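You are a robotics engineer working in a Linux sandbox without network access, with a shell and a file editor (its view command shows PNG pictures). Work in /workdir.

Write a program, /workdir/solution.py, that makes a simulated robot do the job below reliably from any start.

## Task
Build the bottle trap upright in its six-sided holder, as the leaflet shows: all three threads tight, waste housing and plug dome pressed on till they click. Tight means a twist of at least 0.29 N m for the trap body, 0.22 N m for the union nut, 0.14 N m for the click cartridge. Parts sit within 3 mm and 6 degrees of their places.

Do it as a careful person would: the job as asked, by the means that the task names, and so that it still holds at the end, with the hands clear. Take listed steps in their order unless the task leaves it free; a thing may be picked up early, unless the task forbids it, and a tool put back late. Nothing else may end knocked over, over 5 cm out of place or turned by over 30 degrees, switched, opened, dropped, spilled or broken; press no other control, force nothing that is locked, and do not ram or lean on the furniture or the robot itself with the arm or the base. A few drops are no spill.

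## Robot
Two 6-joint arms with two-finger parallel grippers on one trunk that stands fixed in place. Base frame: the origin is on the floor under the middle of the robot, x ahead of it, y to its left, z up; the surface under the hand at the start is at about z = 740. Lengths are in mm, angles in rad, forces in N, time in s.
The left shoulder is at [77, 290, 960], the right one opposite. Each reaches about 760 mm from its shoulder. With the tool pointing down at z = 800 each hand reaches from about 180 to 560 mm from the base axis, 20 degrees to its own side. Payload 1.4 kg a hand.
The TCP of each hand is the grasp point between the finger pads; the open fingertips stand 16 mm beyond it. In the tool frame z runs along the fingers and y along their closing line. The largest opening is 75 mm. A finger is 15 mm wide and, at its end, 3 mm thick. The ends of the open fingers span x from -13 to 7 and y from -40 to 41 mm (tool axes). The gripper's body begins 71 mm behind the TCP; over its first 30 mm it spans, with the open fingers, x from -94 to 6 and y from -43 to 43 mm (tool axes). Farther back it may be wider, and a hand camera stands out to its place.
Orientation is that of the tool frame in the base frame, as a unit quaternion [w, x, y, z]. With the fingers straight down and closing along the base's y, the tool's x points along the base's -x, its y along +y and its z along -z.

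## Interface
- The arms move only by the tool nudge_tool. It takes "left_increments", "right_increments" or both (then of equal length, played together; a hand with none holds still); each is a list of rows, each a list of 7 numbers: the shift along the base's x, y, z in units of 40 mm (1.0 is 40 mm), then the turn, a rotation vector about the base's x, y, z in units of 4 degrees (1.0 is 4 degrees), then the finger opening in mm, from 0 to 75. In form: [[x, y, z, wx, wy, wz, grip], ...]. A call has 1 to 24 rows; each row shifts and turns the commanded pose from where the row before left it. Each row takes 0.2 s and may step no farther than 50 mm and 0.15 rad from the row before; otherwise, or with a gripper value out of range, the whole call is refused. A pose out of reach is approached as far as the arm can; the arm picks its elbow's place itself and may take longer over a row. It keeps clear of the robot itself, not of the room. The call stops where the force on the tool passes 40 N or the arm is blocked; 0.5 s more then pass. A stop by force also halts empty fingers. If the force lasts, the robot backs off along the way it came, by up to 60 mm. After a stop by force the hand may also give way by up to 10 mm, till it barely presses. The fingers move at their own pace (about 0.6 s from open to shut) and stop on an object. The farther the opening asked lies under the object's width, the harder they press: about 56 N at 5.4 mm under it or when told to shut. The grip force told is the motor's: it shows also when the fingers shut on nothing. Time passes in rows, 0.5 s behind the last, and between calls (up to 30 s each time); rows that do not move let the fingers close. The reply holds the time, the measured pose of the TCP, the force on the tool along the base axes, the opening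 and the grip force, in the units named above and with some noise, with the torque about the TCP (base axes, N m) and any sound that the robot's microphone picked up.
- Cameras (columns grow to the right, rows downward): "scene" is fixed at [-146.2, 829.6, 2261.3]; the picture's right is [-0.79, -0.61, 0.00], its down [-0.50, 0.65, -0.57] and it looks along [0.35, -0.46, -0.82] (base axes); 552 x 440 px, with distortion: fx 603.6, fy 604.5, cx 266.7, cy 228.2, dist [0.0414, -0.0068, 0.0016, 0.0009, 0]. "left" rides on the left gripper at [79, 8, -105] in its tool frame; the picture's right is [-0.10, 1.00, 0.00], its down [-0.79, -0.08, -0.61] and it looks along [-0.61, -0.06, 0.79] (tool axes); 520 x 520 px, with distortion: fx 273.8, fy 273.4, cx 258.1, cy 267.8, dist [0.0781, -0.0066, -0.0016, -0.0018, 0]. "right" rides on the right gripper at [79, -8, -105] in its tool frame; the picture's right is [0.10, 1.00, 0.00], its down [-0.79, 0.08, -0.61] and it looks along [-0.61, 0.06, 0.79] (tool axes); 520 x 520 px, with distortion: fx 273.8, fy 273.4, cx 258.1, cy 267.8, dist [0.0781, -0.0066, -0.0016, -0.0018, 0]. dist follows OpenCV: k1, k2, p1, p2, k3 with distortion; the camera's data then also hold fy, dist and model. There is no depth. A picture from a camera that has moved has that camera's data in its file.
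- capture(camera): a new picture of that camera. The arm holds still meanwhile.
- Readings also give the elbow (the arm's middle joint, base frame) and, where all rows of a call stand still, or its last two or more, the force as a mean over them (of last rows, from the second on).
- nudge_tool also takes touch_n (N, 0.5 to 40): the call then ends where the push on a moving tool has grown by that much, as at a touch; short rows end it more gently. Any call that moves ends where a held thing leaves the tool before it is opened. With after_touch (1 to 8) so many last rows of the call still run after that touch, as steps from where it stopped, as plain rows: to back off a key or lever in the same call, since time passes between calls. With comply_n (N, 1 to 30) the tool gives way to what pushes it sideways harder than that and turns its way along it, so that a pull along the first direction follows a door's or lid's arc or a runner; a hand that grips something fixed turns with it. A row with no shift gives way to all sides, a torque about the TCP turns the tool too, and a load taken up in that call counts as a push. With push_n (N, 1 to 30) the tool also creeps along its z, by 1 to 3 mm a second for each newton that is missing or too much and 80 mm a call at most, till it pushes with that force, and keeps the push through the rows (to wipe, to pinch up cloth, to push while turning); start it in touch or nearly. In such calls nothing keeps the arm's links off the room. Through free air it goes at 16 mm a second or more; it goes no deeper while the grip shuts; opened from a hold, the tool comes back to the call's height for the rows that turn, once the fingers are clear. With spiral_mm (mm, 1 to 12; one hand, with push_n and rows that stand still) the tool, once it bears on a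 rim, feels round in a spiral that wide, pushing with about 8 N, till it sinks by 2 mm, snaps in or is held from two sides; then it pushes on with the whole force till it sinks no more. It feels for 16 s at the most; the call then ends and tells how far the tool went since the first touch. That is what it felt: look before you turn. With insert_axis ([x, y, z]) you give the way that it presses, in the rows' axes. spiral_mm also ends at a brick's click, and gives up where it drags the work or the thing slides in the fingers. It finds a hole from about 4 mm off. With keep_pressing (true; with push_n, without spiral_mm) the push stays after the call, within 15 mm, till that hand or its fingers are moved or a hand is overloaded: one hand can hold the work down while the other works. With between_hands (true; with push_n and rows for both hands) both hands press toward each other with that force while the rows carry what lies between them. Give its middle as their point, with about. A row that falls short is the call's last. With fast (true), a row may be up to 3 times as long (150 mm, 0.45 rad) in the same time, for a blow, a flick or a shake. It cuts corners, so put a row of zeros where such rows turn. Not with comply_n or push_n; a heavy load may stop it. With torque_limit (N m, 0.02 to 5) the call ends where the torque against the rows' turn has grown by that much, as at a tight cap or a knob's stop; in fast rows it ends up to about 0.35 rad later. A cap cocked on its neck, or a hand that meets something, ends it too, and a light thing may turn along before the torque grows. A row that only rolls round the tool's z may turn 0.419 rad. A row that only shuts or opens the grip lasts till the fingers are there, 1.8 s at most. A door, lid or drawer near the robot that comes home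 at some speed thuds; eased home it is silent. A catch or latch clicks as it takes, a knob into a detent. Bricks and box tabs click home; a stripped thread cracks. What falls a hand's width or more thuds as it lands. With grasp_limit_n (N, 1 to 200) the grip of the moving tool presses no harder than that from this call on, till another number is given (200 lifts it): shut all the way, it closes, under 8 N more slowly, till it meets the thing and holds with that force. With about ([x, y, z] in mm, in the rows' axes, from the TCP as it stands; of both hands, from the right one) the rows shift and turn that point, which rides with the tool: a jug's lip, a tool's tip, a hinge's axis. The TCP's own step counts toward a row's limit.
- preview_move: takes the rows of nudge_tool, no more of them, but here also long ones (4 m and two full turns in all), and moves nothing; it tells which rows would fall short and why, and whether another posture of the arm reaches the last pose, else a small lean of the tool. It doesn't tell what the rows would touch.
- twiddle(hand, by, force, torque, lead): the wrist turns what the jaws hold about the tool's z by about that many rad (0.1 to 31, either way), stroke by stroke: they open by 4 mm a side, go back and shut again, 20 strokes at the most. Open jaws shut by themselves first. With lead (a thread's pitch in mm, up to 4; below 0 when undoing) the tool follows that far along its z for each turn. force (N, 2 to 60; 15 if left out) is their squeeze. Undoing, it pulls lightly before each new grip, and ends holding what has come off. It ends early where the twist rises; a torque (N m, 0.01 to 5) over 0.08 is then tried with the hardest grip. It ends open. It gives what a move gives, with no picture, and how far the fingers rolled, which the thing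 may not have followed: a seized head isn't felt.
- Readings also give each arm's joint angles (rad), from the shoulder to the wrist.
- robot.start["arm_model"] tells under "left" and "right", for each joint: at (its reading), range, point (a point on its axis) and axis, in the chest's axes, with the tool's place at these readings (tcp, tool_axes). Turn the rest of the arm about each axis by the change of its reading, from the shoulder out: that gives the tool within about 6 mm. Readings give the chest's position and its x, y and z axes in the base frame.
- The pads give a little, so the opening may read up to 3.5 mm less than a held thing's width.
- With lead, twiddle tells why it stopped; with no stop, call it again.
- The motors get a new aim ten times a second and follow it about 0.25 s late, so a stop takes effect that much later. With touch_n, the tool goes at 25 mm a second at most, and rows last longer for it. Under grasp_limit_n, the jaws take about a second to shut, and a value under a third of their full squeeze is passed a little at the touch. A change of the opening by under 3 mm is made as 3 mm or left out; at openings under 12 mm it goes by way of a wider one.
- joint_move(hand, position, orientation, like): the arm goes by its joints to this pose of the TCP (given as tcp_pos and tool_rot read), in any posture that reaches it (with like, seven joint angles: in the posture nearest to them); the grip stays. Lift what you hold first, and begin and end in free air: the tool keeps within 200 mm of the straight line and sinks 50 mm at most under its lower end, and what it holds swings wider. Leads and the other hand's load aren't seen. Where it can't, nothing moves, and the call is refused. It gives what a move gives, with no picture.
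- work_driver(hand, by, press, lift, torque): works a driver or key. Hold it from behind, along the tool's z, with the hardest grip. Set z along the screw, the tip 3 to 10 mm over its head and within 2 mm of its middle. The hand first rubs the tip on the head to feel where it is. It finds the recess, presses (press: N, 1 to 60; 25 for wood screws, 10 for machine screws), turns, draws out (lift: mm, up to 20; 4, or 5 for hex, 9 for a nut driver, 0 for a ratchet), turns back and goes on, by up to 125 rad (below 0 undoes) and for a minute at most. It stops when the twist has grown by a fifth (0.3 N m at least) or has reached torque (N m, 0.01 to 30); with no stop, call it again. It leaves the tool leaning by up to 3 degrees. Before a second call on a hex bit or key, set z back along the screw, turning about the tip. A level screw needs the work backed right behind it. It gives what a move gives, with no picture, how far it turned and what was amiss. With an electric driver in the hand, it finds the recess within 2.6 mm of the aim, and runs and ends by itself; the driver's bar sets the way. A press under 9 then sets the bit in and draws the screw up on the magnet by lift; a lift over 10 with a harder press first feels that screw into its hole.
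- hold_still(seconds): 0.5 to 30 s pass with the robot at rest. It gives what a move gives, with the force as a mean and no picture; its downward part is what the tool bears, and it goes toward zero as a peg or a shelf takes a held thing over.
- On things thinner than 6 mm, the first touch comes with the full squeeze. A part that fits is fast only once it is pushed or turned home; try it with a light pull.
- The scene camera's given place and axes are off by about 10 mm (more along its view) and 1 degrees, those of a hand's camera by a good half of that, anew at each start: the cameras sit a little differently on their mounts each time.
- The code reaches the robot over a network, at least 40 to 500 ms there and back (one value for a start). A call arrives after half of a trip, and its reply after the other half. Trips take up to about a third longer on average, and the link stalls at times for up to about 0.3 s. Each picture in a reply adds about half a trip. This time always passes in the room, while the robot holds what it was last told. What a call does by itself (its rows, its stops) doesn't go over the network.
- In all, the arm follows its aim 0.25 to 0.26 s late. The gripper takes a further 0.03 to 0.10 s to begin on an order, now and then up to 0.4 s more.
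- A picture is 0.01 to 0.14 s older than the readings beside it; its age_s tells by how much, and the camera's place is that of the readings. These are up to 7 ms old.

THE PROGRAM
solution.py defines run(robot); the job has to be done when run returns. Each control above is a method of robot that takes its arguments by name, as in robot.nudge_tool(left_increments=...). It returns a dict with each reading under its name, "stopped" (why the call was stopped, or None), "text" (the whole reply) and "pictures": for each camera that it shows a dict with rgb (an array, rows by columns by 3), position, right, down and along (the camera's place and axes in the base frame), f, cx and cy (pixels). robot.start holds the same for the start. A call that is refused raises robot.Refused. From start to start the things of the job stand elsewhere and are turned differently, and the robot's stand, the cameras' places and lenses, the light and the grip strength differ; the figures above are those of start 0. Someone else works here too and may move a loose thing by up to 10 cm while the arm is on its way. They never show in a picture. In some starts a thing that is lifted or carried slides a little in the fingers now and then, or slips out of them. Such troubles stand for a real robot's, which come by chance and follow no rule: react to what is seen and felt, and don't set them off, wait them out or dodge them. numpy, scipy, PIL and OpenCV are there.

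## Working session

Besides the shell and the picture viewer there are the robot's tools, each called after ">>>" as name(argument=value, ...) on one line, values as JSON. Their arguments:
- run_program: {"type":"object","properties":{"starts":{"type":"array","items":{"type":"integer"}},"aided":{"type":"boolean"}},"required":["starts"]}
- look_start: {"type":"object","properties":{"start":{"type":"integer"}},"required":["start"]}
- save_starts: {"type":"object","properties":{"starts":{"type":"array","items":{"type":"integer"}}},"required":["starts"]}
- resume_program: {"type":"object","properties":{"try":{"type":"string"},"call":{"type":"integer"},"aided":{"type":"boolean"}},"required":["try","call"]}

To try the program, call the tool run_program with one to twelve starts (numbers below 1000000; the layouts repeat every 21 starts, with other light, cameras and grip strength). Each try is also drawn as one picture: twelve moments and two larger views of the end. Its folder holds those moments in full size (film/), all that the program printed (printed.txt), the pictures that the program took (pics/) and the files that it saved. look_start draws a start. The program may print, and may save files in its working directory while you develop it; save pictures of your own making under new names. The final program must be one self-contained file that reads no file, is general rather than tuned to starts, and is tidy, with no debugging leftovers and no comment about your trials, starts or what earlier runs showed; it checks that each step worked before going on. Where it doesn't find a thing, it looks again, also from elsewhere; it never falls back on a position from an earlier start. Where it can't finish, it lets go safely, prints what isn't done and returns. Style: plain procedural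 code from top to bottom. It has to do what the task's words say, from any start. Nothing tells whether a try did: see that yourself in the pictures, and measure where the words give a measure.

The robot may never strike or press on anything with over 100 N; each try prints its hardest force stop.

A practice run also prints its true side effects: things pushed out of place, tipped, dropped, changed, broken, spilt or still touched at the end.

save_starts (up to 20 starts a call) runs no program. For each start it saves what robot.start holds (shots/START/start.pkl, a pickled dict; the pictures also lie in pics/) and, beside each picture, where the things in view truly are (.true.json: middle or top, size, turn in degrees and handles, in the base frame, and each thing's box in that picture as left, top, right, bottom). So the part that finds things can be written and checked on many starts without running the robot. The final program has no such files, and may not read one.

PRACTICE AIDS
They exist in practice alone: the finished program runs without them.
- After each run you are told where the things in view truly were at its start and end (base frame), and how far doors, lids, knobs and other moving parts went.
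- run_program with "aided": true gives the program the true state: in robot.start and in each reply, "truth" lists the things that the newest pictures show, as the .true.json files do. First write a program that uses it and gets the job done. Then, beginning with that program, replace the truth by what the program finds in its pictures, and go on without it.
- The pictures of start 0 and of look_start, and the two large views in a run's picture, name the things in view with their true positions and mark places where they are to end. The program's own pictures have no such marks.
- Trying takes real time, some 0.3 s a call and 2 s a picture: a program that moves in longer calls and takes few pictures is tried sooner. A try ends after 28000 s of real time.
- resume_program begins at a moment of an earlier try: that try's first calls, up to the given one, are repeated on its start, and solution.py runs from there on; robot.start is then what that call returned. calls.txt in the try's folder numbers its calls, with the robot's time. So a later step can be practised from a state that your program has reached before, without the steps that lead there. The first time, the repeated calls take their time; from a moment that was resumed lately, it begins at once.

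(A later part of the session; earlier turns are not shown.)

```bash
cd /workdir/dev && cat src/80_press.py src/85_screw.py
```

```text
# ---------------------------------------------------------------- pressing

STIFFNESS = np.array([370, 370, 370, 16, 16, 16.0])  # of the joints, in N m per rad


def jacobian(hand, q):
    """How the finger pads shift and turn with each joint."""
    before = forward(hand, q)
    after = [forward(hand, q + nudge) for nudge in 1e-4 * np.eye(6)]
    return np.array([np.r_[place(pose, PAD) - place(before, PAD), turn_vector(pose[1] @ before[1].T)] for pose in after]).T / 1e-4


def press(hand, most):
    """Pushes the held part straight down, harder and harder till it clicks, and eases off; tells whether it clicked.

    The soft joints are wound up for each force, so that the tool neither slides nor tips.
    """
    goal, rest = here(hand), inverse(hand, S.read[hand], loose=True)
    J, weight, errors = jacobian(hand, rest), weight_torques(hand, rest), S.errors[hand]
    per_newton, trim, clicked, resting = J[2] / 1000, np.zeros(6), False, S.read[hand][0][2]

    def wind_up(force):
        torques = force * per_newton
        return forward(hand, rest + trim - torques / STIFFNESS + joint_errors(weight, errors) - joint_errors(weight + torques, errors))

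    for force in np.arange(3.0, 2 * most, 2.0):
        reply = send(hand, [wind_up(force)])
        felt = reply[hand + "_contact_force"][2]
        pose = real_pose(hand, inverse(hand, S.read[hand], loose=True), errors, weight + felt * per_newton)
        miss = np.r_[(place(goal, PAD) - place(pose, PAD)) * [1, 1, 0], turn_vector(goal[1] @ pose[1].T)]
        trim += 0.5 * np.linalg.solve(J, miss)
        clicked = "snap" in reply["text"] or "click" in reply["text"]
        if clicked or reply["stopped"] or felt > most:
            break
    for share in np.arange(0.85, -0.1, -0.15):
        if S.read[hand][0][2] > resting + 1 or reply["stopped"]:
            S.command[hand] = S.read[hand]
            break
        trim *= 0.7
        reply = send(hand, [wind_up(max(share, 0) * force)])
    return clicked
# ---------------------------------------------------------------- screwing

# For each thread: its pitch, its turns, the twist that is asked, and the one that is aimed at, as the readings are rough.
THREADS = {"body": (3.0, 2, 0.29, 0.47), "nut": (3.0, 2, 0.22, 0.43), "cartridge": (1.25, 4, 0.14, 0.28)}


def close_in(hand, pose, others=()):
    """Takes the open hand to a pose at the tower, guided by its camera; gives how far off the arm is there."""
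    travel(hand, backed(pose, 40))
    shift = -register(look(hand), others)
    go_straight(hand, (pose[0] + shift, pose[1]), 8)
    shift = -register(look(hand), others)
    settle(hand, (pose[0] + shift, pose[1]))
    return shift


def brace(hand):
    """Holds the housing by its neck, from the side, so that it can't turn along."""
    foot, choices = S.places["housing"][0], []
    for aside in np.arange(0, 51, 5) * DEG:
        R = tool(bearing(foot - shoulder(hand)) - SIDE[hand] * aside, 90 * DEG)
        pose = foot - 2 * UP - 11 * R[:, 2], R
        choices.append((min(slack(hand, pose), slack(hand, backed(pose, 40)), 0.12) + 0.01 * aside, pose))
    S.grip[hand] = 70.0
    close_in(hand, max(choices, key=lambda choice: choice[0])[1])
    set_grip(hand, 0, grasp_limit_n=200)
    if abs(S.gap[hand] - 41) > 4:
        raise Trouble("the housing isn't held by its neck")


def let_loose(hand, opening, strained=True):
    """Takes the strain off the arm, opens the fingers and draws them back."""
    if strained:
        go_straight(hand, here(hand))
    set_grip(hand, opening)
    go_straight(hand, backed(aim(hand)), 10)


def stroke_pose(name, foot, heading, tilt):
    return compose((foot + UP, np.eye(3)), grasp(name, 0, heading, tilt))


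def plan_strokes(name, foot, hand, opening):
    """The lean and the first and last heading for long strokes round a part."""
    nearest, plans = surroundings(obstacles([name])), []
    balls = hand_balls(hand, opening)
    its_balls = arm_balls(OTHER[hand], here(OTHER[hand]), hand_balls(OTHER[hand], 70))
    for tilt in (0, 12, 22, 30, 37, 45, 52, 60, 68, 76):
        run = 0
        for heading in bearing(foot - shoulder(hand)) + np.arange(-110, 111, 5) * DEG:
            pose = stroke_pose(name, foot, heading, tilt * DEG)
            own = arm_balls(hand, pose, balls)
            fine = min(slack(hand, pose), slack(hand, backed(pose, 40)) + 0.04) > 0.1 and nearest(own) > -0.5 and apart(own, its_balls) > 6
            run = run + 1 if fine else 0
            plans.append((min(run, 25) + 0.05 * run - 0.15 * abs(tilt - 22), tilt * DEG, heading, run - 1))
    _, tilt, first, steps = max(plans)
    if steps < 5:
        raise Trouble(f"no room to turn the {name}")
    spare = max(steps - 24, 0) * 2.5 * DEG
    return tilt, first - spare, first - steps * 5 * DEG + spare


def screw(name, hand):
    """Turns a part down its thread, stroke by stroke, till the twist shows that it is tight; gives how far it turned."""
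    pitch, turns, asked, wanted = THREADS[name]
    foot, width, length = S.places[name][0], PARTS[name].grips[0][0], turns * 2 * np.pi
    S.grip[hand] = opening = 40.0 if name == "cartridge" else 72.0
    tilt, first, last = plan_strokes(name, foot, hand, opening)
    foot = foot + close_in(hand, stroke_pose(name, foot, (first + last) / 2, tilt))
    foot = foot + aim(hand)[0] - here(hand)[0]
    turned_by, idle, twists, best, careful = 0.0, [], [0, 0], 0.0, 0

    def heading():
        return first + wrap(bearing(-aim(hand)[1][:, 0]) - first)

    def turn_to(goal, step, lift=0.0, **options):
        start = heading()
        angles = np.linspace(start, goal, int(abs(goal - start) / (step * DEG)) + 2)[1:]
        sunk = np.minimum(turned_by + np.maximum(start - angles, 0), length) * pitch / (2 * np.pi)
        lifts = lift * (np.arange(len(angles)) < len(angles) - 2)
        reply = follow(hand, [stroke_pose(name, foot + z * UP, angle, tilt) for angle, z in zip(angles, lifts - sunk)], **options)
        return reply, start - heading()

    while best < wanted and turned_by < length + 1.2 * 2 * np.pi:
        if S.grip[hand] or heading() < last + 0.5 * DEG:
            set_grip(hand, opening)
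            if "out of reach" in turn_to(first, 6.5, 2.5)[0]["text"]:
                first = heading() - 4 * DEG
                turn_to(first, 6.5)
            set_grip(hand, 0, grasp_limit_n=200)
            if abs(S.gap[hand] - width + 1) > 4:
                let_loose(hand, opening)
                raise Trouble(f"the {name} isn't between the fingers")
        if careful:
            reply, angle = turn_to(heading() - 1.5 * DEG, 2)
            twists.append(reply[hand + "_torque"][2] - np.median(idle or [0.07]))
            best, careful = max(best, np.mean(twists[-3:])), 4 if twists[-1] > 0.5 * asked else careful - 1
        else:
            near_end = turned_by + first - last > length - np.pi / 2
            reply, angle = turn_to(last, 2.5 if near_end else 5, torque_limit=0.5 * wanted)
            careful = 4 if reply["stopped"] or reply[hand + "_torque"][2] > np.median(idle or [0.07]) + asked else 0
            idle += [reply[hand + "_torque"][2]] * (not careful and not near_end)
        turned_by += angle
        if "out of reach" in reply["text"]:
            last = heading() + 4 * DEG
        if first - last < 15 * DEG:
            break
    let_loose(hand, opening)
    if best < asked + 0.04:
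        raise Trouble(f"the {name} doesn't get tight")
    return turned_by
```

```bash
cd /workdir/dev && cat src/90_steps.py
```

```text
# ---------------------------------------------------------------- the steps of the job

def loose_parts():
    return [name for name in PARTS if name not in S.built and name not in [held.name for held in S.hold.values()]]


def survey():
    """Learns the arms' errors and where everything is."""
    for hand in SIDE:
        park(hand)
    if not any(find_workplace([look("scene")]) > 0.4 for _ in range(3)):
        raise Trouble("the holder isn't to be seen")
    views = []
    for hand in SIDE:
        views += calibrate(hand)
        park(hand)
    views += look_round()
    for view in views:
        locate_view(view)
    find_leaflet(views)
    missing = find_parts(views, list(PARTS))
    if missing:
        views += look_round(views)
        missing = find_parts(views, missing)
        find_parts(views, missing, fallen=True)
    S.unseen, S.lost_at = False, S.fixed["holder"][0]


def rise_clear(hand):
    """Draws a hand back and up from the table."""
    for _ in range(4):
        pose = backed(aim(hand), 40)
        if aim(hand)[0][2] < TABLE + 130 and slack(hand, pose, JOINT_LOW[2]) > 0.02:
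            go_straight(hand, pose)


def find_again(name, near, fallen=False):
    """Looks for a part that isn't where it was: close by, then farther round, then on all the table."""
    S.places.pop(name, None)
    for hand in SIDE:
        rise_clear(hand)
    S.unseen, S.lost_at, views = True, np.array([*near[:2], TABLE]), []
    for spots in ([S.lost_at] * 2, [S.lost_at + 110 * level(a) for a in np.arange(4) * np.pi / 2]):
        for spot in spots:
            views.append(view_of(spot, 300, views))
        if not find_parts(views, [name], fallen):
            break
    else:
        views += look_round(views)
        if name in find_parts(views, loose_parts(), fallen=True):
            raise Trouble(f"the {name} isn't to be found")
    S.unseen = False


def lift(hand):
    """Lifts the held part off the table, or clear of the tower."""
    foot = place(here(hand), S.hold[hand].pose[0])
    top = max(pose[0][2] + top_of(name) for name, pose in tower())
    shift_by(hand, (15 + max(top - foot[2], 0) * (norm((foot - S.fixed["holder"][0])[:2]) < 20)) * UP, 8)


def take(name, hand, way):
    """Picks a resting part up; tells whether that worked, and else notes where the part now is."""
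    hold, (width, _, aside) = grasp(name, *way), PARTS[name].grips[way[0]]
    park(OTHER[hand])
    S.grip[hand], S.watcher = opening_for(name, way[0]), None
    S.tried.append(compose(grounded(name, S.places[name]), hold))
    travel(hand, backed(S.tried[-1]))
    for within in (14, 4, 4, 4):
        before = S.places[name]
        fit = see_resting(look(hand), name, before, within)
        if fit.support < (0.3 if within > 4 else 0.15):
            find_again(name, centre_of(name, before))
            return False
        S.places[name], goal = fit.pose, compose(fit.pose, hold)
        if within > 4:
            balls, nearest = hand_balls(hand, S.grip[hand]), surroundings(obstacles([name]))
            if not merit(hand, compose(grounded(name, fit.pose), hold), balls, nearest, 4.5, 0.5):
                return False
            go_straight(hand, backed(goal, 30))
            go_straight(hand, goal, 10)
        settle(hand, goal)
        if norm(here(hand)[0] - goal[0]) > 6:
            go_straight(hand, backed(here(hand)))
            return False
        if within == 4 and norm(fit.pose[0] - before[0]) < 2:
            break
    seen = compose(invert(here(hand)), fit.pose)[0]
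    set_grip(hand, 0, grasp_limit_n=12 if aside else PARTS[name].squeeze)
    if not max(width - 5, 1.2) < S.gap[hand] < width + 4:
        let_loose(hand, opening_for(name, way[0]))
        return False
    at, R = invert(hold if aside else grasp(name, *way[:3]))
    S.hold[hand] = SimpleNamespace(name=name, way=way, width=min(width, S.gap[hand]), rest=S.places.pop(name), pose=(np.array([seen[0], at[1], seen[2]]), R))
    lift(hand)
    go_straight(hand, backed(aim(hand), 40))
    view = look(hand)
    fit = see_held(view, name)
    if fit.support > 0.33 and not way[3]:
        S.hold[hand].pose = compose(invert(view.tool), fit.pose)
    return True


def let_go(hand, pose, strained=True):
    """Opens the fingers on a part that will rest at a pose, and draws them back."""
    held = S.hold.pop(hand)
    S.places[held.name] = pose
    let_loose(hand, 14 if by_wall(held.name) else opening_for(held.name, held.way[0]), strained)


def put_down(hand, pose):
    """Sets the held part down on the table."""
    name = S.hold[hand].name
    at, R = compose(pose, invert(S.hold[hand].pose))
    park(OTHER[hand])
    travel(hand, (at + 40 * UP, R))
    start = at + 10 * UP, R
    go_straight(hand, start, 8)
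    settle(hand, start)
    lower(hand, start, UP, 14, 8)
    let_go(hand, pose)
    fit = see_resting(look(hand), name, pose, 20)
    if fit.support > 0.33:
        S.places[name] = fit.pose


def shift_part(name):
    """Puts a part where there is room to take it well; tells whether that worked."""
    options = pick_options(name)
    plan = plan_move(name, options) if options else (0,)
    if not plan[0]:
        raise Trouble(f"the {name} is out of reach")
    _, hand, way, pose = plan
    if take(name, hand, way):
        put_down(hand, pose)
        return True
    return False


def fetch(name):
    """Takes a part in such a way that it can be put in its place; gives the hand and the part's turn there."""
    shifts = 0
    for _ in range(8):
        worth, *plan = plan_direct(name, pick_options(name))
        if worth <= (0.3, 0.1, 0.0)[min(shifts, 2)]:
            shifts += shift_part(name)
        elif take(name, *plan[:2]):
            return plan[0], plan[2]
    raise Trouble(f"the {name} can't be picked up")


def put_in(name, hand, yaw):
    """Brings the held part over the one that it goes on and lowers it till it rests there; a ring stays just above, to be dropped."""
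    part = PARTS[name]
    top = top_of(part.mate) + (PARTS[part.mate].seat if part.mate in PARTS else 0)
    above, depth = max(rise(name), top - part.seat) + 20, top - part.seat - part.let_go
    at, R = compose(seat_pose(name, yaw, above), invert(S.hold[hand].pose))
    travel(hand, (at + 14 * UP, R))
    go_straight(hand, (at, R), 5)
    down = at - (above - part.let_go) * UP, R
    watch(OTHER[hand], place(S.fixed["holder"], top * UP), [(at, R), down, backed(down)])
    if depth < 0:
        line_up(name, hand, yaw, -depth, 0.8, 6)
        return
    for trial in range(7):
        (at, R), axis = line_up(name, hand, yaw, 7, 0.8, 4)
        start = at + 2 * axis + 0.9 * (trial > 1) * level(2.4 * trial), R
        steer(hand, start, 3)
        settle(hand, start)
        if lower(hand, start, axis, depth + 2, 2 + part.free) > depth - 1:
            return
        steer(hand, (start[0] + 8 * axis, R))
    raise Trouble(f"the {name} doesn't go on the {part.mate}")


def see_seated(name, hand):
    """Measures a part in the tower: the fit, with how far it is off its place and how it leans. A ring may be wedged or hang on the rim."""
    part, pose = PARTS[name], S.places[name]
    guesses, anchor = [pose], part.height / 2
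    views, _ = look_at_tower(hand, [(name, pose)])
    if by_wall(name):
        views, hang = [stencil(view, PATCHES[name][0]) for view in views], rise(name)
        guesses += [(pose[0] + hang / 2 * UP + aside * low, turn(np.cross(UP, low) * steep * hang / part.radius) @ pose[1])
                    for low in map(level, np.arange(12) * np.pi / 6) for aside, steep in ((1, 0.4), (5, 0.85))]
    fit = see_in_tower(views, name, guesses, anchor, [], upright_spread(name, *((1.5, 3) if by_wall(name) else (3, 2))))
    fit.miss, fit.lean = fit.point - place(seat_pose(name), anchor * UP), fit.pose[1][:, 2] * [1, 1, 0]
    fit.centred = fit.support > 0.26 and norm(fit.miss[:2]) < (2.8 if by_wall(name) else 5)
    return fit


def press_ring(name, hand, low):
    """Presses a ring down with the open fingers, one on its high side and one on its low side."""
    part, choices = PARTS[name], []
    opening, seated = 2 * part.grips[0][2] - 2.4, seat_pose(name)[0] + part.height * UP
    nearest, balls = surroundings(obstacles([name, part.mate])), hand_balls(hand, opening)
    for aside in np.arange(0, 360, 10) * DEG:
        for tilt in (12, 22, 30, 43, 56):
            R = tool(bearing(low) + aside, tilt * DEG)
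            pose = seated - R @ (FINGER[3] * [1, 0, 1]), R
            choices.append((merit(hand, pose, balls, nearest, elbow=BENT_ELBOW) * (0.1 + np.sin(aside) ** 2) * np.cos(tilt * DEG), pose))
    worth, (at, R) = max(choices, key=lambda choice: choice[0])
    if worth:
        S.grip[hand], depth = opening, rise(name) + 3
        start = at + depth * UP + close_in(hand, (at + depth * UP, R), [(name, S.places[name])]), R
        lower(hand, start, UP, depth, 4)
        steer(hand, start)
        go_straight(hand, backed(aim(hand)), 10)


def flatten_ring(name, hand):
    """Presses a ring down that is wedged on its way."""
    for _ in range(3):
        fit = see_seated(name, hand)
        if not fit.centred or fit.miss[2] < 2.7:
            break
        press_ring(name, hand, fit.lean)


def check_seat(name, hand, above=0.0):
    """Tells whether a part sits at most so far over its place, looking again from elsewhere if it doesn't seem to; gives the best fit too."""
    fits, play = [], 3 if by_wall(name) else 1
    for trial in range(4):
        if trial:
            hand = S.watcher or hand
            watch(OTHER[hand], centre_of(name, S.places[name]), [aim(hand)])
        fits.append(see_seated(name, hand))
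        fit = fits[-1]
        if fit.centred and fit.miss[2] < above + 2.7 * play and norm(fit.lean) < 6 * DEG * play:
            return True, fit
    return False, max(fits, key=lambda fit: fit.support)


def make_way():
    """Moves the later parts that can't stay where they are."""
    for name in loose_parts()[1:]:
        for _ in range(4):
            if not in_the_way(name) or shift_part(name):
                break


def build_in(name):
    """Puts a part in its place, and presses it home if it is to click."""
    make_way()
    hand, yaw = fetch(name)
    put_in(name, hand, yaw)
    if name in CLICKS and not any(press(hand, most) for most in (28, 34)):
        raise Trouble(f"the {name} doesn't click")
    above = PARTS[name].let_go * (name in THREADS)
    let_go(hand, seat_pose(name, yaw, above), not by_wall(name))
    S.built.append(name)
    if by_wall(name):
        flatten_ring(name, hand)
    sits, fit = check_seat(name, hand, above)
    if not sits:
        S.built.remove(name)
        S.places[name], S.lost_at = fit.pose, S.fixed["holder"][0]
        if fit.support < 0.35:
            del S.places[name]
        raise Trouble(f"the {name} doesn't sit in its place")


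def tighten(name):
    """Screws a part tight with the nearer hand."""
    near = min(SIDE, key=lambda hand: norm(S.fixed["holder"][0] - shoulder(hand)))
    S.watcher = None
    park(OTHER[near])
    if name == "cartridge":
        park(near)
        brace(OTHER[near])
    screw(name, near)
    free_hands()
    S.places[name] = seat_pose(name)[0], S.places[name][1]
    if not check_seat(name, near)[0]:
        raise Trouble(f"the {name} isn't screwed home")


def free_hands():
    """Puts back what the hands carry, and lets go of what they grip."""
    for hand in SIDE:
        if hand in S.hold:
            S.command[hand] = S.read[hand]
            lift(hand)
            put_down(hand, S.hold[hand].rest)
        elif not S.grip[hand]:
            let_loose(hand, 70)


def persist(step, name, tries):
    """Does a step; where it goes wrong, frees the hands, finds what is lost and begins it again."""
    for left in range(tries)[::-1]:
        try:
            free_hands()
            for lost in loose_parts():
                if lost not in S.places:
                    find_again(lost, S.lost_at, fallen=True)
            return step(name)
        except (Trouble, S.robot.Refused) as trouble:
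            S.command = dict(S.read)
            if not left:
                raise
            print(f"{trouble}: trying again")


def run(robot):
    begin(robot)
    to_do = list(PARTS)
    try:
        survey()
        for name in PARTS:
            persist(build_in, name, 5)
            if name in THREADS:
                persist(tighten, name, 2)
            to_do.remove(name)
    except (Trouble, robot.Refused) as trouble:
        print(f"Stopped, as {trouble}. Not done: {', '.join(to_do)}")
    try:
        free_hands()
        for hand in SIDE:
            park(hand)
    except (Trouble, robot.Refused) as trouble:
        print(f"The hands aren't put away, as {trouble}")
    if not to_do:
        print("The trap is built.")
```

```bash
cd /workdir/dev && cat xlog.py && cat sub.py && cat sm.sh lg.sh && cat lr.py && cat r1.py && ls /workdir/ && ls /workdir/tries 2>/dev/null | tail -15; df -h /workdir | tail -1
```

```text
import pickle, time, os, traceback
SHORT={'trap cup':'cup','cup seal':'seal','trap body':'body','dip tube':'tube','cone washer':'washer','union nut':'nut','waste housing':'housing','basin gasket':'gasket','waste strainer':'strainer','click cartridge':'cartridge','plug dome':'dome'}
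TRUTH={}; VERB=[0]; LOG=open('log.txt','w'); DEPTH=[0]; OPEN=[]; NSHOT=[0]
exec(open('/workdir/dev/dbg.py').read())
def log(*a): print('%4d'%getattr(getattr(S,'robot',0),'n',0),' '*DEPTH[0],*a,file=LOG,flush=True)
class Spy:
    def __init__(s,r,n=0): s.r=r; s.start=r.start; s.take(r.start); s.n=n; s.Refused=r.Refused
    def take(s,reply):
        for t in reply.get('truth') or []:
            if t['name'] in SHORT: TRUTH[SHORT[t['name']]]=t
        return reply
    def __getattr__(s,n):
        def call(**k):
            s.n+=1; r=s.take(getattr(s.r,n)(**k))
            if n!='capture' and (r['stopped'] and 'torque' not in str(r['stopped']) or 'heard' in r['text'] or 'reach' in r['text']): log('!!',r['stopped'],extra_text(r)[:200])
            return r
        return call
def extra_text(r): return ' | '.join(l for l in r['text'].split('\n') if not l.startswith(('left_','right_','time','chest','head pan','left joints allow','right joints allow','stops so far')) and l.strip())
def tr(n):
    if n not in TRUTH: return ''
    t=TRUTH[n]; return 'T[%s %s yaw %s tilt %s z %s]'%(n,t['centre'][:2],t['yaw'],t['tilt'],t['foot_top_z'])
def checkpoint(**more):
    pickle.dump(({k:v for k,v in vars(S).items() if k not in('robot','finds')},TRUTH,more),open('state_%d.pkl'%S.robot.n,'wb'))
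def restore(robot,run,n):
    d,T,more=pickle.load(open(f'/workdir/runs/{run}/state_{n}.pkl','rb')); vars(S).update(dict(motor={},trail={h:0. for h in SIDE},tried=[])); vars(S).update(d); TRUTH.update(T); S.robot=Spy(robot,n); return more
def report(tag,hand):
    r=S.reply; log('%-8s'%tag,'at',here(hand)[0].round(1),'lag',(aim(hand)[0]-here(hand)[0]).round(1),'F',r[hand+'_contact_force'],'T',r[hand+'_torque'],'gap',r[hand+'_finger_gap'])
def flush_shots():
    for v,k in OPEN:
        M=[m for m in v.marks if len(m[1])]
        if len(M)>3: M=[max(M,key=lambda m:m[0])]
        if not M: continue
        P=np.vstack([m[1] for m in M]); c=(P.min(0)+P.max(0))/2
        try:
            im=crop_draw(v,c,max(norm(P-c).max()*1.1,35),[m[1] for m in M],size=400)
            cv2.putText(im,'%d %s '%(k,v.hand[0])+' '.join('%.2f'%m[0] for m in M),(3,14),0,.5,(255,255,0),1); cv2.imwrite('s%04d.jpg'%k,im[...,::-1])
        except Exception: pass
    del OPEN[:-1]
def wrap_fn(name,before=None,after=None,indent=True):
    f=globals()[name]
    def g(*a,**k):
        if before: before(*a,**k)
        DEPTH[0]+=indent
        try: r=f(*a,**k)
        finally: DEPTH[0]-=indent
        if after: after(r,*a,**k)
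        return r
    globals()[name]=g
def _looked(v,cam):
    if len(OPEN)>1: flush_shots()
    v.marks=[]; OPEN.append((v,S.robot.n))
wrap_fn('look',after=_looked)
def _located(f,views,outline,*a):
    for view in views:
        if any(view is v for v,_ in OPEN) and not S.unseen: view.marks.append((f.support,trace(view,outline,f.pose)[0]))
wrap_fn('locate',after=_located)
REC=[]
wrap_fn('note',after=lambda r,*a: hasattr(S,'command') and REC.append(('n',S.robot.n,dict(S.read),dict(S.command),{h:(r[h+'_contact_force'],r[h+'_torque']) for h in SIDE})),indent=False)
def _reg(s,view,others):
    REC.append(('r',S.robot.n,view.hand,s,view.marks[-1][0] if view.marks else 0,view.read))
    log('reg',view.hand[0],s.round(1),'%.2f/%d'%(view.marks[-1][0],len(view.marks[-1][1])) if view.marks else ''); view.marks=[]
wrap_fn('register',after=_reg)
wrap_fn('see_in_tower',after=lambda f,views,name,poses,anchor,*a: log('see',name,'%.2f(%.2f)/%d'%(f.support,f.least,f.count),'moved',(f.point-place(poses[0],anchor*UP)).round(1),'at',(f.point-S.fixed['holder'][0]).round(1),'lean',(f.pose[1][:2,2]/DEG).round(1),tr(name)))
wrap_fn('see_resting',after=lambda f,view,name,pose,within: log('resting',name,within,'%.2f/%d'%(f.support,f.count),(f.pose[0]-pose[0]).round(1),(turn_vector(f.pose[1]@pose[1].T)/DEG).round(1),tr(name)))
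wrap_fn('see_held',after=lambda f,view,name: log('held',name,'%.2f/%d'%(f.support,f.count),(compose(invert(view.tool),f.pose)[0]-S.hold[view.hand].pose[0]).round(1),(turn_vector(compose(invert(view.tool),f.pose)[1]@S.hold[view.hand].pose[1].T)/DEG).round(1),'gap',view.gap,tr(name)))
def _stage(tag):
    def f(*a,**k):
        checkpoint(stage=tag,args=a); log('=====',tag,*[x for x in a if isinstance(x,str)],'t%.0f'%S.reply['time'],'cpu%.0f'%time.process_time())
    return f
for _n in ('build_in','put_in','tighten','shift_part','check_seat','flatten_ring'): wrap_fn(_n,before=_stage(_n))
wrap_fn('take',before=lambda n,h,w,*a: log('take',n,h,w[0],(np.array(w[1:])/DEG).round(),'q2 %.2f'%inverse(h,compose(S.places[n],grasp(n,*w)),True)[2]),after=lambda r,n,h,*a: log('taken',r,'gap',S.gap[h]))
wrap_fn('plan_direct',after=lambda r,n,o: log('direct',n,len(o),'%.2f'%r[0]))
wrap_fn('plan_move',after=lambda r,n,*a: log('move',n,'%.2f'%r[0],r[3][0].round() if len(r)>1 else ''))
FITS=[]
wrap_fn('fit_resting',after=lambda f,v,n,*a: FITS.append((f,n)))
wrap_fn('find_parts',before=lambda *a,**k: FITS.clear(),after=lambda r,v,names,*a,**k: log('found',len(v),'missing',r,' '.join('%s %.2f%s'%(n,max([f.score for f,m in FITS if m==n],default=0),centre_of(n,S.places[n]).round() if n in S.places else '') for n in names)))
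wrap_fn('find_again',before=lambda n,near,*a,**k: log('FIND AGAIN',n,near.round(),tr(n)),after=lambda r,n,*a,**k: log('found again',S.places[n][0].round(),S.places[n][1][:,2],tr(n)))
wrap_fn('survey',after=lambda r: log('holder',S.fixed['holder'][0],bearing(S.fixed['holder'][1][:,0])/DEG,'leaflet',S.fixed['leaflet'][0],*[tr(n) for n in PARTS]))
wrap_fn('watch',after=lambda r,h,*a: log('watch',S.watcher,here(h)[0].round()))
wrap_fn('lower',after=lambda r,h,s,ax,d,*a: report('lowered %.1f of %.1f'%(r,d),h))
wrap_fn('press',after=lambda r,h,m: report('pressed %s'%r,h))
wrap_fn('see_seated',after=lambda f,n,*a: log('SEAT',n,'%.2f'%f.support,f.miss.round(1),(f.lean[:2]/DEG).round(1)))
wrap_fn('press_ring',before=lambda n,h,l: log('PRESS RING',n,l.round(2)))
def _trouble(self,*a): Exception.__init__(self,*a); log('TROUBLE',*a)
Trouble.__init__=_trouble
wrap_fn('plan_strokes',after=lambda r,*a: log('strokes',(np.array(r)/DEG).round()))
wrap_fn('screw',before=lambda *a: VERB.__setitem__(0,1),after=lambda r,n,h: (VERB.__setitem__(0,0),log('screwed',n,round(r/DEG))))
wrap_fn('send',after=lambda r,h,p,**k: VERB[0] and (VERB[0]>1 or len(p)<3 and S.grip[h]==0 and not k or 'torque_limit' in k) and report('send%d'%len(p),h),indent=False)
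_run=run
def guarded(f,*a):
    try: f(*a)
    except Exception: log(traceback.format_exc()); print(traceback.format_exc()[-600:])
    finally: flush_shots(); pickle.dump(REC,open('rec.pkl','wb')); log('END t%.0f'%S.reply['time'],'cpu%.0f'%time.process_time(),*[tr(n) for n in S.built])
def run(robot): guarded(_run,Spy(robot))
def sub(f,a,b,n=1):
    s=open('src/'+f).read(); assert s.count(a)>=1,(f,a); open('src/'+f,'w').write(s.replace(a,b) if n==0 else s.replace(a,b,n))
def refn(f,name,new):
    """replace a top-level function"""
    import re
    s=open('src/'+f).read(); m=re.search(r'^def %s\(.*?(?=^\S|\Z)'%name,s[:],re.S|re.M)
    i=s.index('def %s('%name); j=i+4
    m=re.search(r'\n\n\n(?=\S)',s[i:]); j=i+m.start() if m else len(s.rstrip('\n'))
    open('src/'+f,'w').write(s[:i]+new.strip('\n')+s[j:])
#!/bin/bash
# sm.sh RUN : one-line-per-step summary
python3 - "$@" <<'PY'
import sys,re
for run in sys.argv[1:]:
    out=[]
    for l in open(f'/workdir/runs/{run}/log.txt'):
        w=l.split()
        if len(w)<2 or not w[0].isdigit(): continue
        if w[1]=='=====' and w[2]=='build_in': out.append(f'| {w[0]} {w[3].upper()}')
        elif w[1]=='=====' and w[2]=='shift_part': out.append('mv:'+w[3])
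        elif w[1]=='taken' and w[2]=='False': out.append(f'miss@{w[0]}')
        elif w[1]=='lowered': out.append('L' if float(w[2])>float(w[4])-3 else f'l{float(w[2]):.0f}')
        elif w[1]=='PRESS': out.append('PR')
        elif w[1]=='SEAT': out.append('s'+w[3][1:])
        elif w[1]=='TROUBLE': out.append(f'TR@{w[0]}')
        elif w[1]=='FIND': out.append(f'FIND@{w[0]}')
        elif w[1]=='screwed': out.append(w[3]+'deg')
        elif w[1]=='pressed': out.append('click' if w[2]=='True' else 'NOCLICK')
        elif w[1]=='!!' and 'snap' not in l:
            t='F!'+w[0] if 'force' in l else 'oa' if 'other arm' in l else 'rb' if "robot's body" in l else '!'+w[0]
            if t!=out[-1] if out else True: out.append(t)
        elif w[1]=='END': out.append(f'| END {w[0]} {w[3]}')
    print(run,' '.join(out))
PY
#!/bin/bash
# lg.sh RUN from to [pattern to drop]
awk -v a=$2 -v b=$3 '$1+0>=a && $1+0<=b' /workdir/runs/$1/log.txt | grep -v "${4:-^$}" | sed 's/  */ /g; s/\[ /[/g; s/ \]/]/g' | cut -c1-${W:-200}
exec(open('dv.py').read())
import glob, json, time
SHORT={'trap cup':'cup','cup seal':'seal','trap body':'body','dip tube':'tube','cone washer':'washer','union nut':'nut','waste housing':'housing','basin gasket':'gasket','waste strainer':'strainer','click cartridge':'cartridge','plug dome':'dome'}
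H={**{k:(520,100,0) for k in (2,4,9,10,11,14,15,19)},7:(520,50,0),**{k:(520,0,0) for k in (0,1,12,17)},6:(520,-50,0),8:(520,-100,0),18:(520,-100,0),5:(520,-300,0),13:(570,-150,0),**{k:(514.2,-228.6,-45) for k in (3,16,20)}}
def rdir(run): return glob.glob(f'/workdir/runs/{run}')[0]
def load(run,n=None):
    d=rdir(run); fs=sorted(glob.glob(d+'/state_*.pkl'),key=lambda f:int(f.split('_')[-1][:-4]))
    f=fs[0] if n is None else fs[-1] if n<0 else d+'/state_%d.pkl'%n
    st,T,more=pickle.load(open(f,'rb')); vars(S).clear(); vars(S).update(st); return T,more
def pics(run,lo=1,hi=99999,gap=75.):
    views=[]; S.gap={h:gap for h in SIDE}
    calls=[int(l.split()[0]) for l in open(rdir(run)+'/calls.txt') if 'capture' in l]
    fs=[f for f in sorted(glob.glob(rdir(run)+'/pics/*.png'),key=lambda f:int(f.split('/')[-1].split('_')[0])) if int(f.split('/')[-1].split('_')[0])]
    for k,f in zip(calls[len(calls)-len(fs):],fs):
        cam=f[:-4].split('_')[-1]
        if lo<=k<=hi and cam in SIDE:
            j=json.load(open(f[:-4]+'.json')); j['rgb']=cv2.imread(f)[...,::-1].copy(); views.append(make_view(j,cam)); views[-1].k=k
    return views
def recal():
    S.errors={h:ERROR_USUAL.copy() for h in SIDE}; S.world*=0
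    for _ in range(6): update_errors()
def show_fit(views,name,pose,r=50):
    c=centre_of(name,pose); ims=[]
    for v in views:
        im=crop_draw(v,c,r,[trace(v,part_outline(name),pose)[0]],size=330); cv2.putText(im,'%d %s'%(v.k,v.hand[0]),(3,14),0,.5,(255,255,0),1); ims.append(im)
    return ims
def defaults():
    for k,v in dict(motor={},trail={h:0. for h in SIDE},tried=[]).items():
        if not hasattr(S,k): setattr(S,k,v)
_load=load
def load(run,n=None):
    r=_load(run,n); defaults(); return r
def replay(run,start,hi=119):
    """redo the calibration from a run's pictures"""
    st=load_start(start); begin(FakeRobot(st))
    f=sorted(glob.glob(rdir(run)+'/pics/*scene.png'))[-1]; j=json.load(open(f[:-4]+'.json')); j['rgb']=cv2.imread(f)[...,::-1].copy()
    find_workplace([make_view(j)]); V=pics(run,3,hi)
    for h in SIDE: measure_mount([v for v in V if v.hand==h][:6])
    for v in V: locate_view(v); learn_from(v)
    for v in V: locate_view(v)
    return V
def main(robot):
    restore(robot,'049_start46',180)
    hand='left'
    name='seal'
    flatten_ring(name,hand)
    sits,fit=check_seat(name,hand,0)
    log('sits',sits)
    if not sits:
        S.built.remove(name); S.places[name],S.lost_at=fit.pose,S.fixed['holder'][0]
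        persist(build_in,name,3)
    look('scene')
def run(robot): guarded(main,robot)
dev
pics
runs
shots
solution.py
start0
/dev/vda        252G  5.4G   76G   7% /
```

```bash
cd /workdir/dev && ./sm.sh 052_start62 052_start59 052_start50 052_start52 052_start53; W=170 ./lg.sh 052_start62 540 640 "reg"
```

```text
052_start62 | 87 CUP L s.67 | 128 SEAL s.60 s.59 | 178 BODY mv:body l-11 L s.42 734deg s.69 | 283 TUBE mv:tube l10 L s.54 | 373 WASHER L s.68 | 421 NUT L s.66 737deg s.67 | 543 HOUSING !560 TR@560 FIND@560 | 566 HOUSING mv:housing l8 l3 l2 l3 l4 l4 L click s.61 | 760 GASKET s.54 s.52 | 805 STRAINER L s.63 | 854 CARTRIDGE L s.63 1472deg s.70 | 1018 DOME L click s.53 | END 1086 cpu191
052_start59 | 85 CUP L s.74 | 146 SEAL !165 TR@165 FIND@165 | 170 SEAL s.47 s.48 | 205 BODY L s.69 740deg s.72 | 300 TUBE L s.65 | 358 WASHER L s.68 | 421 NUT L s.72 736deg s.76 | 537 HOUSING L click s.58 | 600 GASKET s.53 s.54 | 643 STRAINER L s.64 | 691 CARTRIDGE mv:cartridge L l23 L s.65 1518deg s.48 | 935 DOME L click s.59 | END 1013 cpu172
052_start50 | 87 CUP L s.81 | 140 SEAL s.59 s.59 | 177 BODY L s.78 TR@252 140deg s.74 | 279 TUBE L s.71 | 325 WASHER L s.80 | 375 NUT l60 L s.74 733deg s.74 | 511 HOUSING mv:housing l10 L click s.73 | 613 GASKET s.65 s.68 | 645 STRAINER L s.71 | 694 CARTRIDGE L s.70 1442deg s.73 | 846 DOME L click s.61 | END 917 cpu152
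052_start52 | 88 CUP L s.68 | 133 SEAL s.47 s.44 | 173 BODY mv:body l8 L s.56 739deg s.70 | 299 TUBE L s.55 | 358 WASHER L s.71 | 415 NUT l56 L s.61 739deg s.65 | 564 HOUSING L click s.54 | 628 GASKET s.54 s.55 | 662 STRAINER L s.60 | 706 CARTRIDGE mv:cartridge l8 l21 l22 L s.59 1463deg s.60 | 975 DOME L click s.46 | END 1034 cpu179
052_start53 | 85 CUP l6 l4 l1 l4 l6 l6 l5 TR@252 l7 | 266 CUP L s.80 | 310 SEAL s.53 s.53 | 367 BODY L s.67 737deg s.75 | 465 TUBE L s.67 | 515 WASHER L s.75 | 586 NUT L s.73 739deg s.74 | 699 HOUSING L click s.68 | 766 GASKET TR@767 | 767 GASKET miss@773 s.49 s.49 | 808 STRAINER L s.64 | 856 CARTRIDGE L s.75 1461deg s.77 | 1011 DOME mv:dome l5 L click s.52 | END 1104 cpu181
 540 send1 at [506.6 -229.8 880.9] lag [-0.1 -0.5 -0.5] F [5.9, 0.0, 0.6] T [0.03, 0.07, 0.1] gap 50.2
 542 screwed nut 737
 542 ===== check_seat nut right t944 cpu125
 543 see nut 0.67(0.67)/117 moved [0.1 -0. -0.5] at [0.1 -0. 127.5] lean [0.9 0.2] T[nut [509.0, -226.0] yaw -103.0 tilt 0 z [856.0, 880.0]]
 543 SEAT nut 0.67 [0.1 -0. -0.5] [0.9 0.2]
 543 ===== build_in housing t944 cpu125
 543 direct housing 30 0.88
 543 take housing right 0 [15. 43. 0.] q2 1.01
 545 resting housing 14 0.71/210 [0.1 -0.1 0.3] [-0. 0.1 0.] T[housing [657.0, -81.0] yaw -72.0 tilt 0 z [740.0, 789.0]]
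 554 resting housing 4 0.65/183 [-0.3 1.1 0.2] [-0.1 0.2 0.] T[housing [657.0, -81.0] yaw -72.0 tilt 0 z [740.0, 789.0]]
 560 !! stopped in row 3 (right hand): the held thing left the tool; the commanded pose is now the measured one stopped in row 3 (right hand): the held thing left the too
 560 TROUBLE the housing slipped out of the fingers
 560 FIND AGAIN housing [630. -88. 835.] T[housing [665.0, -144.0] yaw -63.0 tilt 79 z [731.0, 799.0]]
 566 found 2 missing [] housing 0.36[661. -147. 768.]
 566 found again [649. -126. 767.] [0.5 -0.87 0.] T[housing [665.0, -144.0] yaw -63.0 tilt 79 z [731.0, 799.0]]
 566 ===== build_in housing t977 cpu134
 566 direct housing 14 0.00
 566 ===== shift_part housing t977 cpu135
 566 move housing 0.18 [304. 98. 769.]
 566 take housing right 0 [114. -96. 0.] q2 0.87
 568 resting housing 14 0.34/210 [7.2 2.3 0.] [0.7 0.3 -9.8] T[housing [665.0, -144.0] yaw -63.0 tilt 79 z [731.0, 799.0]]
 577 resting housing 4 0.37/220 [-0.7 1.6 -2.5] [-4.9 -1.8 0.3] T[housing [665.0, -144.0] yaw -63.0 tilt 79 z [731.0, 799.0]]
 581 resting housing 4 0.49/226 [-0.1 1.8 -4.1] [-2.6 -1. 0.2] T[housing [665.0, -144.0] yaw -63.0 tilt 79 z [731.0, 799.0]]
 585 resting housing 4 0.50/217 [-0.2 -0.1 0.1] [0.3 0.1 0.] T[housing [665.0, -144.0] yaw -63.0 tilt 79 z [731.0, 799.0]]
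 589 held housing 0.68/212 [-0.2 -0.1 -2.1] [-0. 5.7 0.3] gap 55.4 T[housing [649.0, -141.0] yaw -45.0 tilt 78 z [781.0, 853.0]]
 589 taken True gap 55.4
 597 lowered 8.5 of 14.0 at [329. 71.1 773.7] lag [-2.6 -1.3 -4.9] F [-1.0, -0.3, 4.9] T [-0.07, 0.04, -0.04] gap 55.4
 601 resting housing 20 0.41/231 [-1.8 11. -1.6] [-3.1 -3. 2.3] T[housing [322.0, 91.0] yaw -49.0 tilt 79 z [732.0, 799.0]]
 601 direct housing 145 0.58
 601 take housing right 0 [-90. 42. 0.] q2 1.24
 604 resting housing 14 0.48/208 [-0.1 -1.7 0.3] [0.2 0.2 0.8] T[housing [322.0, 91.0] yaw -49.0 tilt 79 z [732.0, 799.0]]
 608 resting housing 4 0.43/185 [-0.6 0.8 -0.5] [-0.6 -0.5 0.7] T[housing [322.0, 91.0] yaw -49.0 tilt 79 z [732.0, 799.0]]
 614 held housing 0.45/204 [-1.4 0.2 0.6] [-0.2 -6. 0.1] gap 56.8 T[housing [335.0, 79.0] yaw -47.0 tilt 78 z [779.0, 846.0]]
 614 taken True gap 56.8
 614 ===== put_in housing right t1052 cpu140
 618 watch left [492. -95. 970.]
 620 see tube 0.57(0.56)/125 moved [2. 0.2 -1.2] at [2. 0.2 182.8] lean [-1.6 -0.9] T[tube [509.0, -226.0] yaw -56.0 tilt 0 z [824.0, 924.0]]
 620 see housing 0.67(0.61)/329 moved [-0.2 1.1 0.1] at [-2.2 2. 201.5] lean [0.2 -1.3] T[housing [506.0, -224.0] yaw 8.0 tilt 1 z [941.0, 992.0]]
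 623 see tube 0.54(0.54)/114 moved [0.1 -0.1 0.1] at [2.1 0.1 182.9] lean [-1.6 -0.9] T[tube [509.0, -226.0] yaw -56.0 tilt 0 z [824.0, 924.0]]
 623 see housing 0.67(0.59)/309 moved [-0.2 0.7 -0.1] at [1.2 0.5 191.8] lean [-1.3 -1.1] T[housing [509.0, -226.0] yaw 8.0 tilt 2 z [931.0, 983.0]]
 627 see tube 0.54(0.53)/112 moved [0.1 -0. -0.2] at [2.3 0.1 182.7] lean [-1.5 -1.] T[tube [509.0, -226.0] yaw -56.0 tilt 0 z [824.0, 924.0]]
 627 see housing 0.69(0.60)/307 moved [0. -0.2 0.1] at [1.7 -0.1 190.1] lean [-1.7 -0.9] T[housing [510.0, -226.0] yaw 8.0 tilt 2 z [929.0, 981.0]]
 632 lowered 2.9 of 17.0 at [509.6 -227.5 971.] lag [-2.3 -1.4 -3.8] F [1.4, 0.5, 5.0] T [-0.04, 0.14, -0.02] gap 56.8
 635 see tube 0.58(0.52)/97 moved [3.3 0.3 -1.] at [3.3 0.3 183.] lean [-0.3 -0.5] T[tube [509.0, -226.0] yaw -56.0 tilt 0 z [824.0, 924.0]]
 635 see housing 0.65(0.58)/283 moved [-5.4 0.3 0.7] at [-6. -1.3 188.7] lean [6.2 0.6] T[housing [506.0, -227.0] yaw 8.0 tilt 6 z [926.0, 981.0]]
 640 see tube 0.51(0.43)/119 moved [0. -0.2 -0.2] at [3.3 0. 182.8] lean [-0.3 -0.6] T[tube [509.0, -226.0] yaw -56.0 tilt 0 z [824.0, 924.0]]
 640 see housing 0.66(0.65)/286 moved [-0.4 0.1 -0.1] at [2.2 0.3 191.4] lean [0.1 -0.6] T[housing [511.0, -226.0] yaw 8.0 tilt 1 z [931.0, 982.0]]
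```

```bash
cd /workdir/dev && W=190 ./lg.sh 052_start62 640 760 "reg" | cut -c1-190 | sed 's/yaw [-0-9.]* //' ; echo; W=190 ./lg.sh 052_start50 385 440 "reg"; echo; W=190 ./lg.sh 052_start53 755 775 "reg"
```

```text
 640 see tube 0.51(0.43)/119 moved [0. -0.2 -0.2] at [3.3 0. 182.8] lean [-0.3 -0.6] T[tube [509.0, -226.0] tilt 0 z [824.0, 924.0]]
 640 see housing 0.66(0.65)/286 moved [-0.4 0.1 -0.1] at [2.2 0.3 191.4] lean [0.1 -0.6] T[housing [511.0, -226.0] tilt 1 z [931.0, 982.0]]
 643 see tube 0.54(0.51)/117 moved [-0.1 0.1 -0.1] at [3.2 0.1 182.7] lean [-0.4 -0.7] T[tube [509.0, -226.0] tilt 0 z [824.0, 924.0]]
 643 see housing 0.64(0.62)/286 moved [-0. -0.3 0.3] at [3.6 -0. 190.3] lean [-0.4 -0.6] T[housing [512.0, -226.0] tilt 1 z [930.0, 981.0]]
 650 lowered 2.1 of 17.0 at [511.7 -228.6 971.1] lag [-3.2 -1. -5.] F [-1.1, -0.5, 5.4] T [-0.04, 0.1, 0.01] gap 56.8
 653 see tube 0.50(0.50)/84 moved [3.2 0.1 0.7] at [3.2 0.1 184.7] lean [-0.8 -1.1] T[tube [509.0, -226.0] tilt 0 z [824.0, 924.0]]
 653 see housing 0.63(0.59)/257 moved [-8.3 0.2 0.9] at [-4.8 -1.1 187.1] lean [4.3 -0.3] T[housing [506.0, -227.0] tilt 4 z [925.0, 979.0]]
 661 see tube 0.49(0.46)/123 moved [-0.1 -0.1 -1.6] at [3.1 -0. 183.2] lean [-0.9 -1.1] T[tube [509.0, -226.0] tilt 0 z [824.0, 924.0]]
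 661 see housing 0.68(0.61)/260 moved [-0.6 -0.4 -1.2] at [2.5 -1. 191.5] lean [-0.5 -0.6] T[housing [511.0, -227.0] tilt 1 z [932.0, 982.0]]
 664 see tube 0.55(0.55)/119 moved [0. 0.4 -0.3] at [3.1 0.4 182.9] lean [-1. -1.] T[tube [509.0, -226.0] tilt 0 z [824.0, 924.0]]
 664 see housing 0.65(0.54)/264 moved [-0.3 0.3 -0.3] at [2.9 0.6 190.5] lean [-0.9 -1.1] T[housing [511.0, -226.0] tilt 2 z [930.0, 981.0]]
 671 lowered 2.7 of 17.0 at [511.2 -229. 971.2] lag [-2.3 -0.9 -3.5] F [0.7, -1.4, 3.6] T [-0.01, 0.1, -0.01] gap 56.8
 674 see tube 0.60(0.59)/116 moved [3.3 0.6 -1.2] at [3.3 0.6 182.8] lean [-0.6 -0.4] T[tube [510.0, -226.0] tilt 0 z [824.0, 924.0]]
 674 see housing 0.33(0.30)/314 moved [1.9 0.1 -3.] at [10.1 0.2 186.8] lean [-6.8 -0.8] T[housing [508.0, -227.0] tilt 1 z [929.0, 980.0]]
 678 see tube 0.55(0.53)/120 moved [-0.1 -0.1 0.1] at [3.2 0.6 182.9] lean [-0.8 -0.4] T[tube [510.0, -226.0] tilt 0 z [824.0, 924.0]]
 678 see housing 0.27(0.14)/314 moved [-0.2 0.1 -0.1] at [3.3 1.5 192.] lean [-0.6 -0.7] T[housing [504.0, -226.0] tilt 7 z [932.0, 989.0]]
 683 see tube 0.59(0.58)/117 moved [-0.1 -0.2 0.1] at [3.1 0.4 183.] lean [-1. -0.5] T[tube [510.0, -226.0] tilt 0 z [824.0, 924.0]]
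 683 see housing 0.29(0.18)/315 moved [0.5 -0.1 -0.4] at [3.9 0.9 190.1] lean [-0.6 -0.6] T[housing [504.0, -226.0] tilt 7 z [931.0, 988.0]]
 686 see tube 0.57(0.56)/112 moved [-0. -0. 0.1] at [3.1 0.4 183.1] lean [-1.1 -0.7] T[tube [510.0, -226.0] tilt 0 z [824.0, 924.0]]
 686 see housing 0.29(0.18)/313 moved [-0.1 0.3 0.3] at [2.7 -0.1 189.5] lean [-0.8 -0.4] T[housing [503.0, -227.0] tilt 7 z [930.0, 987.0]]
 691 lowered 4.5 of 17.0 at [507.2 -227.7 972.9] lag [-3.4 -1.7 -5.] F [1.0, -0.2, 3.9] T [-0.02, 0.02, 0.01] gap 56.8
 694 see tube 0.59(0.53)/94 moved [3.4 0.4 -0.8] at [3.4 0.4 183.2] lean [-0.4 -0.7] T[tube [509.0, -226.0] tilt 0 z [824.0, 924.0]]
 694 see housing 0.32(0.24)/286 moved [-1.4 0.6 -2.6] at [-5. -0.9 186.1] lean [2.8 0.2] T[housing [499.0, -228.0] tilt 8 z [925.0, 983.0]]
 700 see tube 0.57(0.48)/123 moved [-0. 0.1 -0.1] at [3.4 0.4 183.1] lean [-0.5 -0.8] T[tube [509.0, -226.0] tilt 0 z [824.0, 924.0]]
 700 see housing 0.30(0.14)/291 moved [-0. -0. 0.5] at [3.8 0.6 193.4] lean [-0.2 -1.] T[housing [506.0, -227.0] tilt 5 z [934.0, 989.0]]
 703 see tube 0.58(0.58)/118 moved [-0.1 0. -0.1] at [3.3 0.4 183.] lean [-0.7 -0.8] T[tube [509.0, -226.0] tilt 0 z [824.0, 924.0]]
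 703 see housing 0.30(0.18)/292 moved [-1.5 0.2 -0.8] at [2.5 0.3 189.1] lean [-0.9 -1.1] T[housing [505.0, -227.0] tilt 4 z [929.0, 984.0]]
 714 lowered 4.4 of 17.0 at [507.7 -228.8 972.3] lag [-2.7 -1.5 -4.5] F [0.9, -1.0, 4.1] T [-0.01, 0.04, 0.0] gap 56.8
 717 see tube 0.58(0.51)/110 moved [3.3 0.4 -0.9] at [3.3 0.4 183.1] lean [-0.9 -0.7] T[tube [509.0, -226.0] tilt 0 z [824.0, 924.0]]
 717 see housing 0.33(0.30)/286 moved [-8.3 -0.4 -1.] at [-7. -2.4 190.2] lean [0.8 -0.6] T[housing [502.0, -229.0] tilt 5 z [929.0, 984.0]]
 721 see tube 0.50(0.45)/121 moved [-0.1 -0.2 -0.5] at [3.2 0.2 182.7] lean [-1. -0.8] T[tube [509.0, -226.0] tilt 0 z [824.0, 924.0]]
 721 see housing 0.46(0.41)/262 moved [0.1 -0.2 -0.2] at [2.6 0.7 192.4] lean [1.1 -1.1] T[housing [511.0, -226.0] tilt 4 z [931.0, 985.0]]
 725 see tube 0.59(0.58)/115 moved [-0. 0.3 0.1] at [3.1 0.5 182.7] lean [-1.1 -0.7] T[tube [509.0, -226.0] tilt 0 z [824.0, 924.0]]
 725 see housing 0.56(0.52)/261 moved [-0.6 0. 0.9] at [2.8 0.5 189.5] lean [-0.1 -1.] T[housing [511.0, -226.0] tilt 2 z [930.0, 981.0]]
 739 lowered 16.7 of 17.0 at [509.1 -227.8 956.8] lag [0.2 -1.1 -2.2] F [0.3, 0.4, 2.6] T [-0.06, 0.14, 0.0] gap 56.8
 748 !! None heard: snap
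 755 pressed True at [508.5 -227.8 955.9] lag [0.9 -0.1 0.9] F [0.6, -0.1, -0.5] T [0.0, -0.05, 0.01] gap 56.8
 758 ===== check_seat housing right t1212 cpu159
 760 see housing 0.61(0.51)/341 moved [0.3 -0.4 -0.6] at [0.3 -0.4 191.9] lean [0.7 -0.3] T[housing [509.0, -226.0] tilt 0 z [908.0, 957.0]]
 760 SEAT housing 0.61 [0.3 -0.4 -0.6] [0.7 -0.3]
 760 ===== build_in gasket t1212 cpu159
 760 direct gasket 96 0.76
 760 take gasket right 0 [0. 22. 0.] q2 1.37

 390 held nut 0.64/164 [0.3 0. 0.1] [-0. 0. 0.] gap 50.0 T[nut [319.0, -100.0] yaw 150.0 tilt 0 z [790.0, 814.0]]
 390 taken True gap 50.0
 390 ===== put_in nut right t613 cpu107
 394 watch left [450. 9. 966.]
 396 see tube 0.76(0.71)/128 moved [1.1 0.6 -0.7] at [1.1 0.6 183.3] lean [0.6 -0.] T[tube [520.0, -100.0] yaw 142.0 tilt 0 z [824.0, 924.0]]
 396 see nut 0.73(0.70)/253 moved [0. 0.2 -0.3] at [-1.8 -3.2 204.7] lean [0.5 -0.2] T[nut [517.0, -104.0] yaw 128.0 tilt 0 z [945.0, 969.0]]
 399 see tube 0.74(0.72)/112 moved [0. 0.1 -0.2] at [1.2 0.6 183.] lean [0.7 0.] T[tube [520.0, -100.0] yaw 142.0 tilt 0 z [824.0, 924.0]]
 399 see nut 0.68(0.66)/228 moved [0.4 -0.4 0.1] at [2. -0.1 193.5] lean [0.5 -0.2] T[nut [521.0, -101.0] yaw 128.0 tilt 1 z [933.0, 958.0]]
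 405 see tube 0.77(0.76)/101 moved [-0. 0. -0.1] at [1.1 0.6 182.9] lean [0.6 0.1] T[tube [520.0, -100.0] yaw 142.0 tilt 0 z [824.0, 924.0]]
 405 see nut 0.69(0.67)/230 moved [-0.6 0.3 -0.5] at [1.2 1.2 189.7] lean [0.7 0.1] T[nut [520.0, -99.0] yaw 128.0 tilt 0 z [930.0, 954.0]]
 428 lowered 60.2 of 64.0 at [516.9 -101.4 886.1] lag [-0.1 0.5 -4.2] F [-0.4, 0.7, 7.0] T [-0.07, 0.12, 0.0] gap 50.0
 431 see tube 0.76(0.74)/100 moved [0.8 0.7 -1.] at [0.8 0.7 183.] lean [0.1 0.2] T[tube [520.0, -100.0] yaw 142.0 tilt 0 z [824.0, 924.0]]
 431 see nut 0.73(0.71)/230 moved [-0.3 0.1 -0.4] at [1.6 0.7 189.4] lean [1.2 0.3] T[nut [521.0, -100.0] yaw 128.0 tilt 1 z [929.0, 954.0]]
 434 see tube 0.75(0.75)/103 moved [0.1 0. -0.] at [0.9 0.7 183.] lean [0.1 0.2] T[tube [520.0, -100.0] yaw 142.0 tilt 0 z [824.0, 924.0]]
 434 see nut 0.69(0.68)/228 moved [0. -0.1 -0.4] at [0.4 0.4 190.8] lean [0.4 0.1] T[nut [519.0, -100.0] yaw 128.0 tilt 0 z [931.0, 955.0]]

 761 pressed True at [518.6 100.8 956.8] lag [0.3 -0.4 0.8] F [-6.6, 2.7, -2.3] T [-0.04, -0.1, 0.02] gap 55.6
 764 ===== check_seat housing left t1092 cpu146
 766 see housing 0.68(0.51)/349 moved [0.7 0.4 -0.6] at [0.7 0.4 191.9] lean [0.8 0.1] T[housing [520.0, 100.0] yaw 83.0 tilt 0 z [908.0, 957.0]]
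 766 SEAT housing 0.68 [0.7 0.4 -0.6] [0.8 0.1]
 766 ===== build_in gasket t1092 cpu147
 766 direct gasket 11 0.62
 766 take gasket left 0 [315. 43. 0.] q2 1.15
 767 TROUBLE no clear way for the left hand
 767 ===== build_in gasket t1099 cpu147
 767 direct gasket 11 0.61
 767 take gasket left 0 [345. 30. 0.] q2 0.94
 769 resting gasket 14 0.65/118 [-0.4 -0.1 0.1] [0. -0. 0.] T[gasket [622.0, 115.0] yaw -2.0 tilt 0 z [740.0, 748.0]]
 773 taken False gap 24.6
 773 direct gasket 10 0.37
 773 take gasket left 0 [315. 37. 0.] q2 0.96
 775 resting gasket 14 0.69/120 [0.7 1.2 0.4] [0. 0.1 -0.] T[gasket [622.0, 115.0] yaw -2.0 tilt 0 z [740.0, 748.0]]
```

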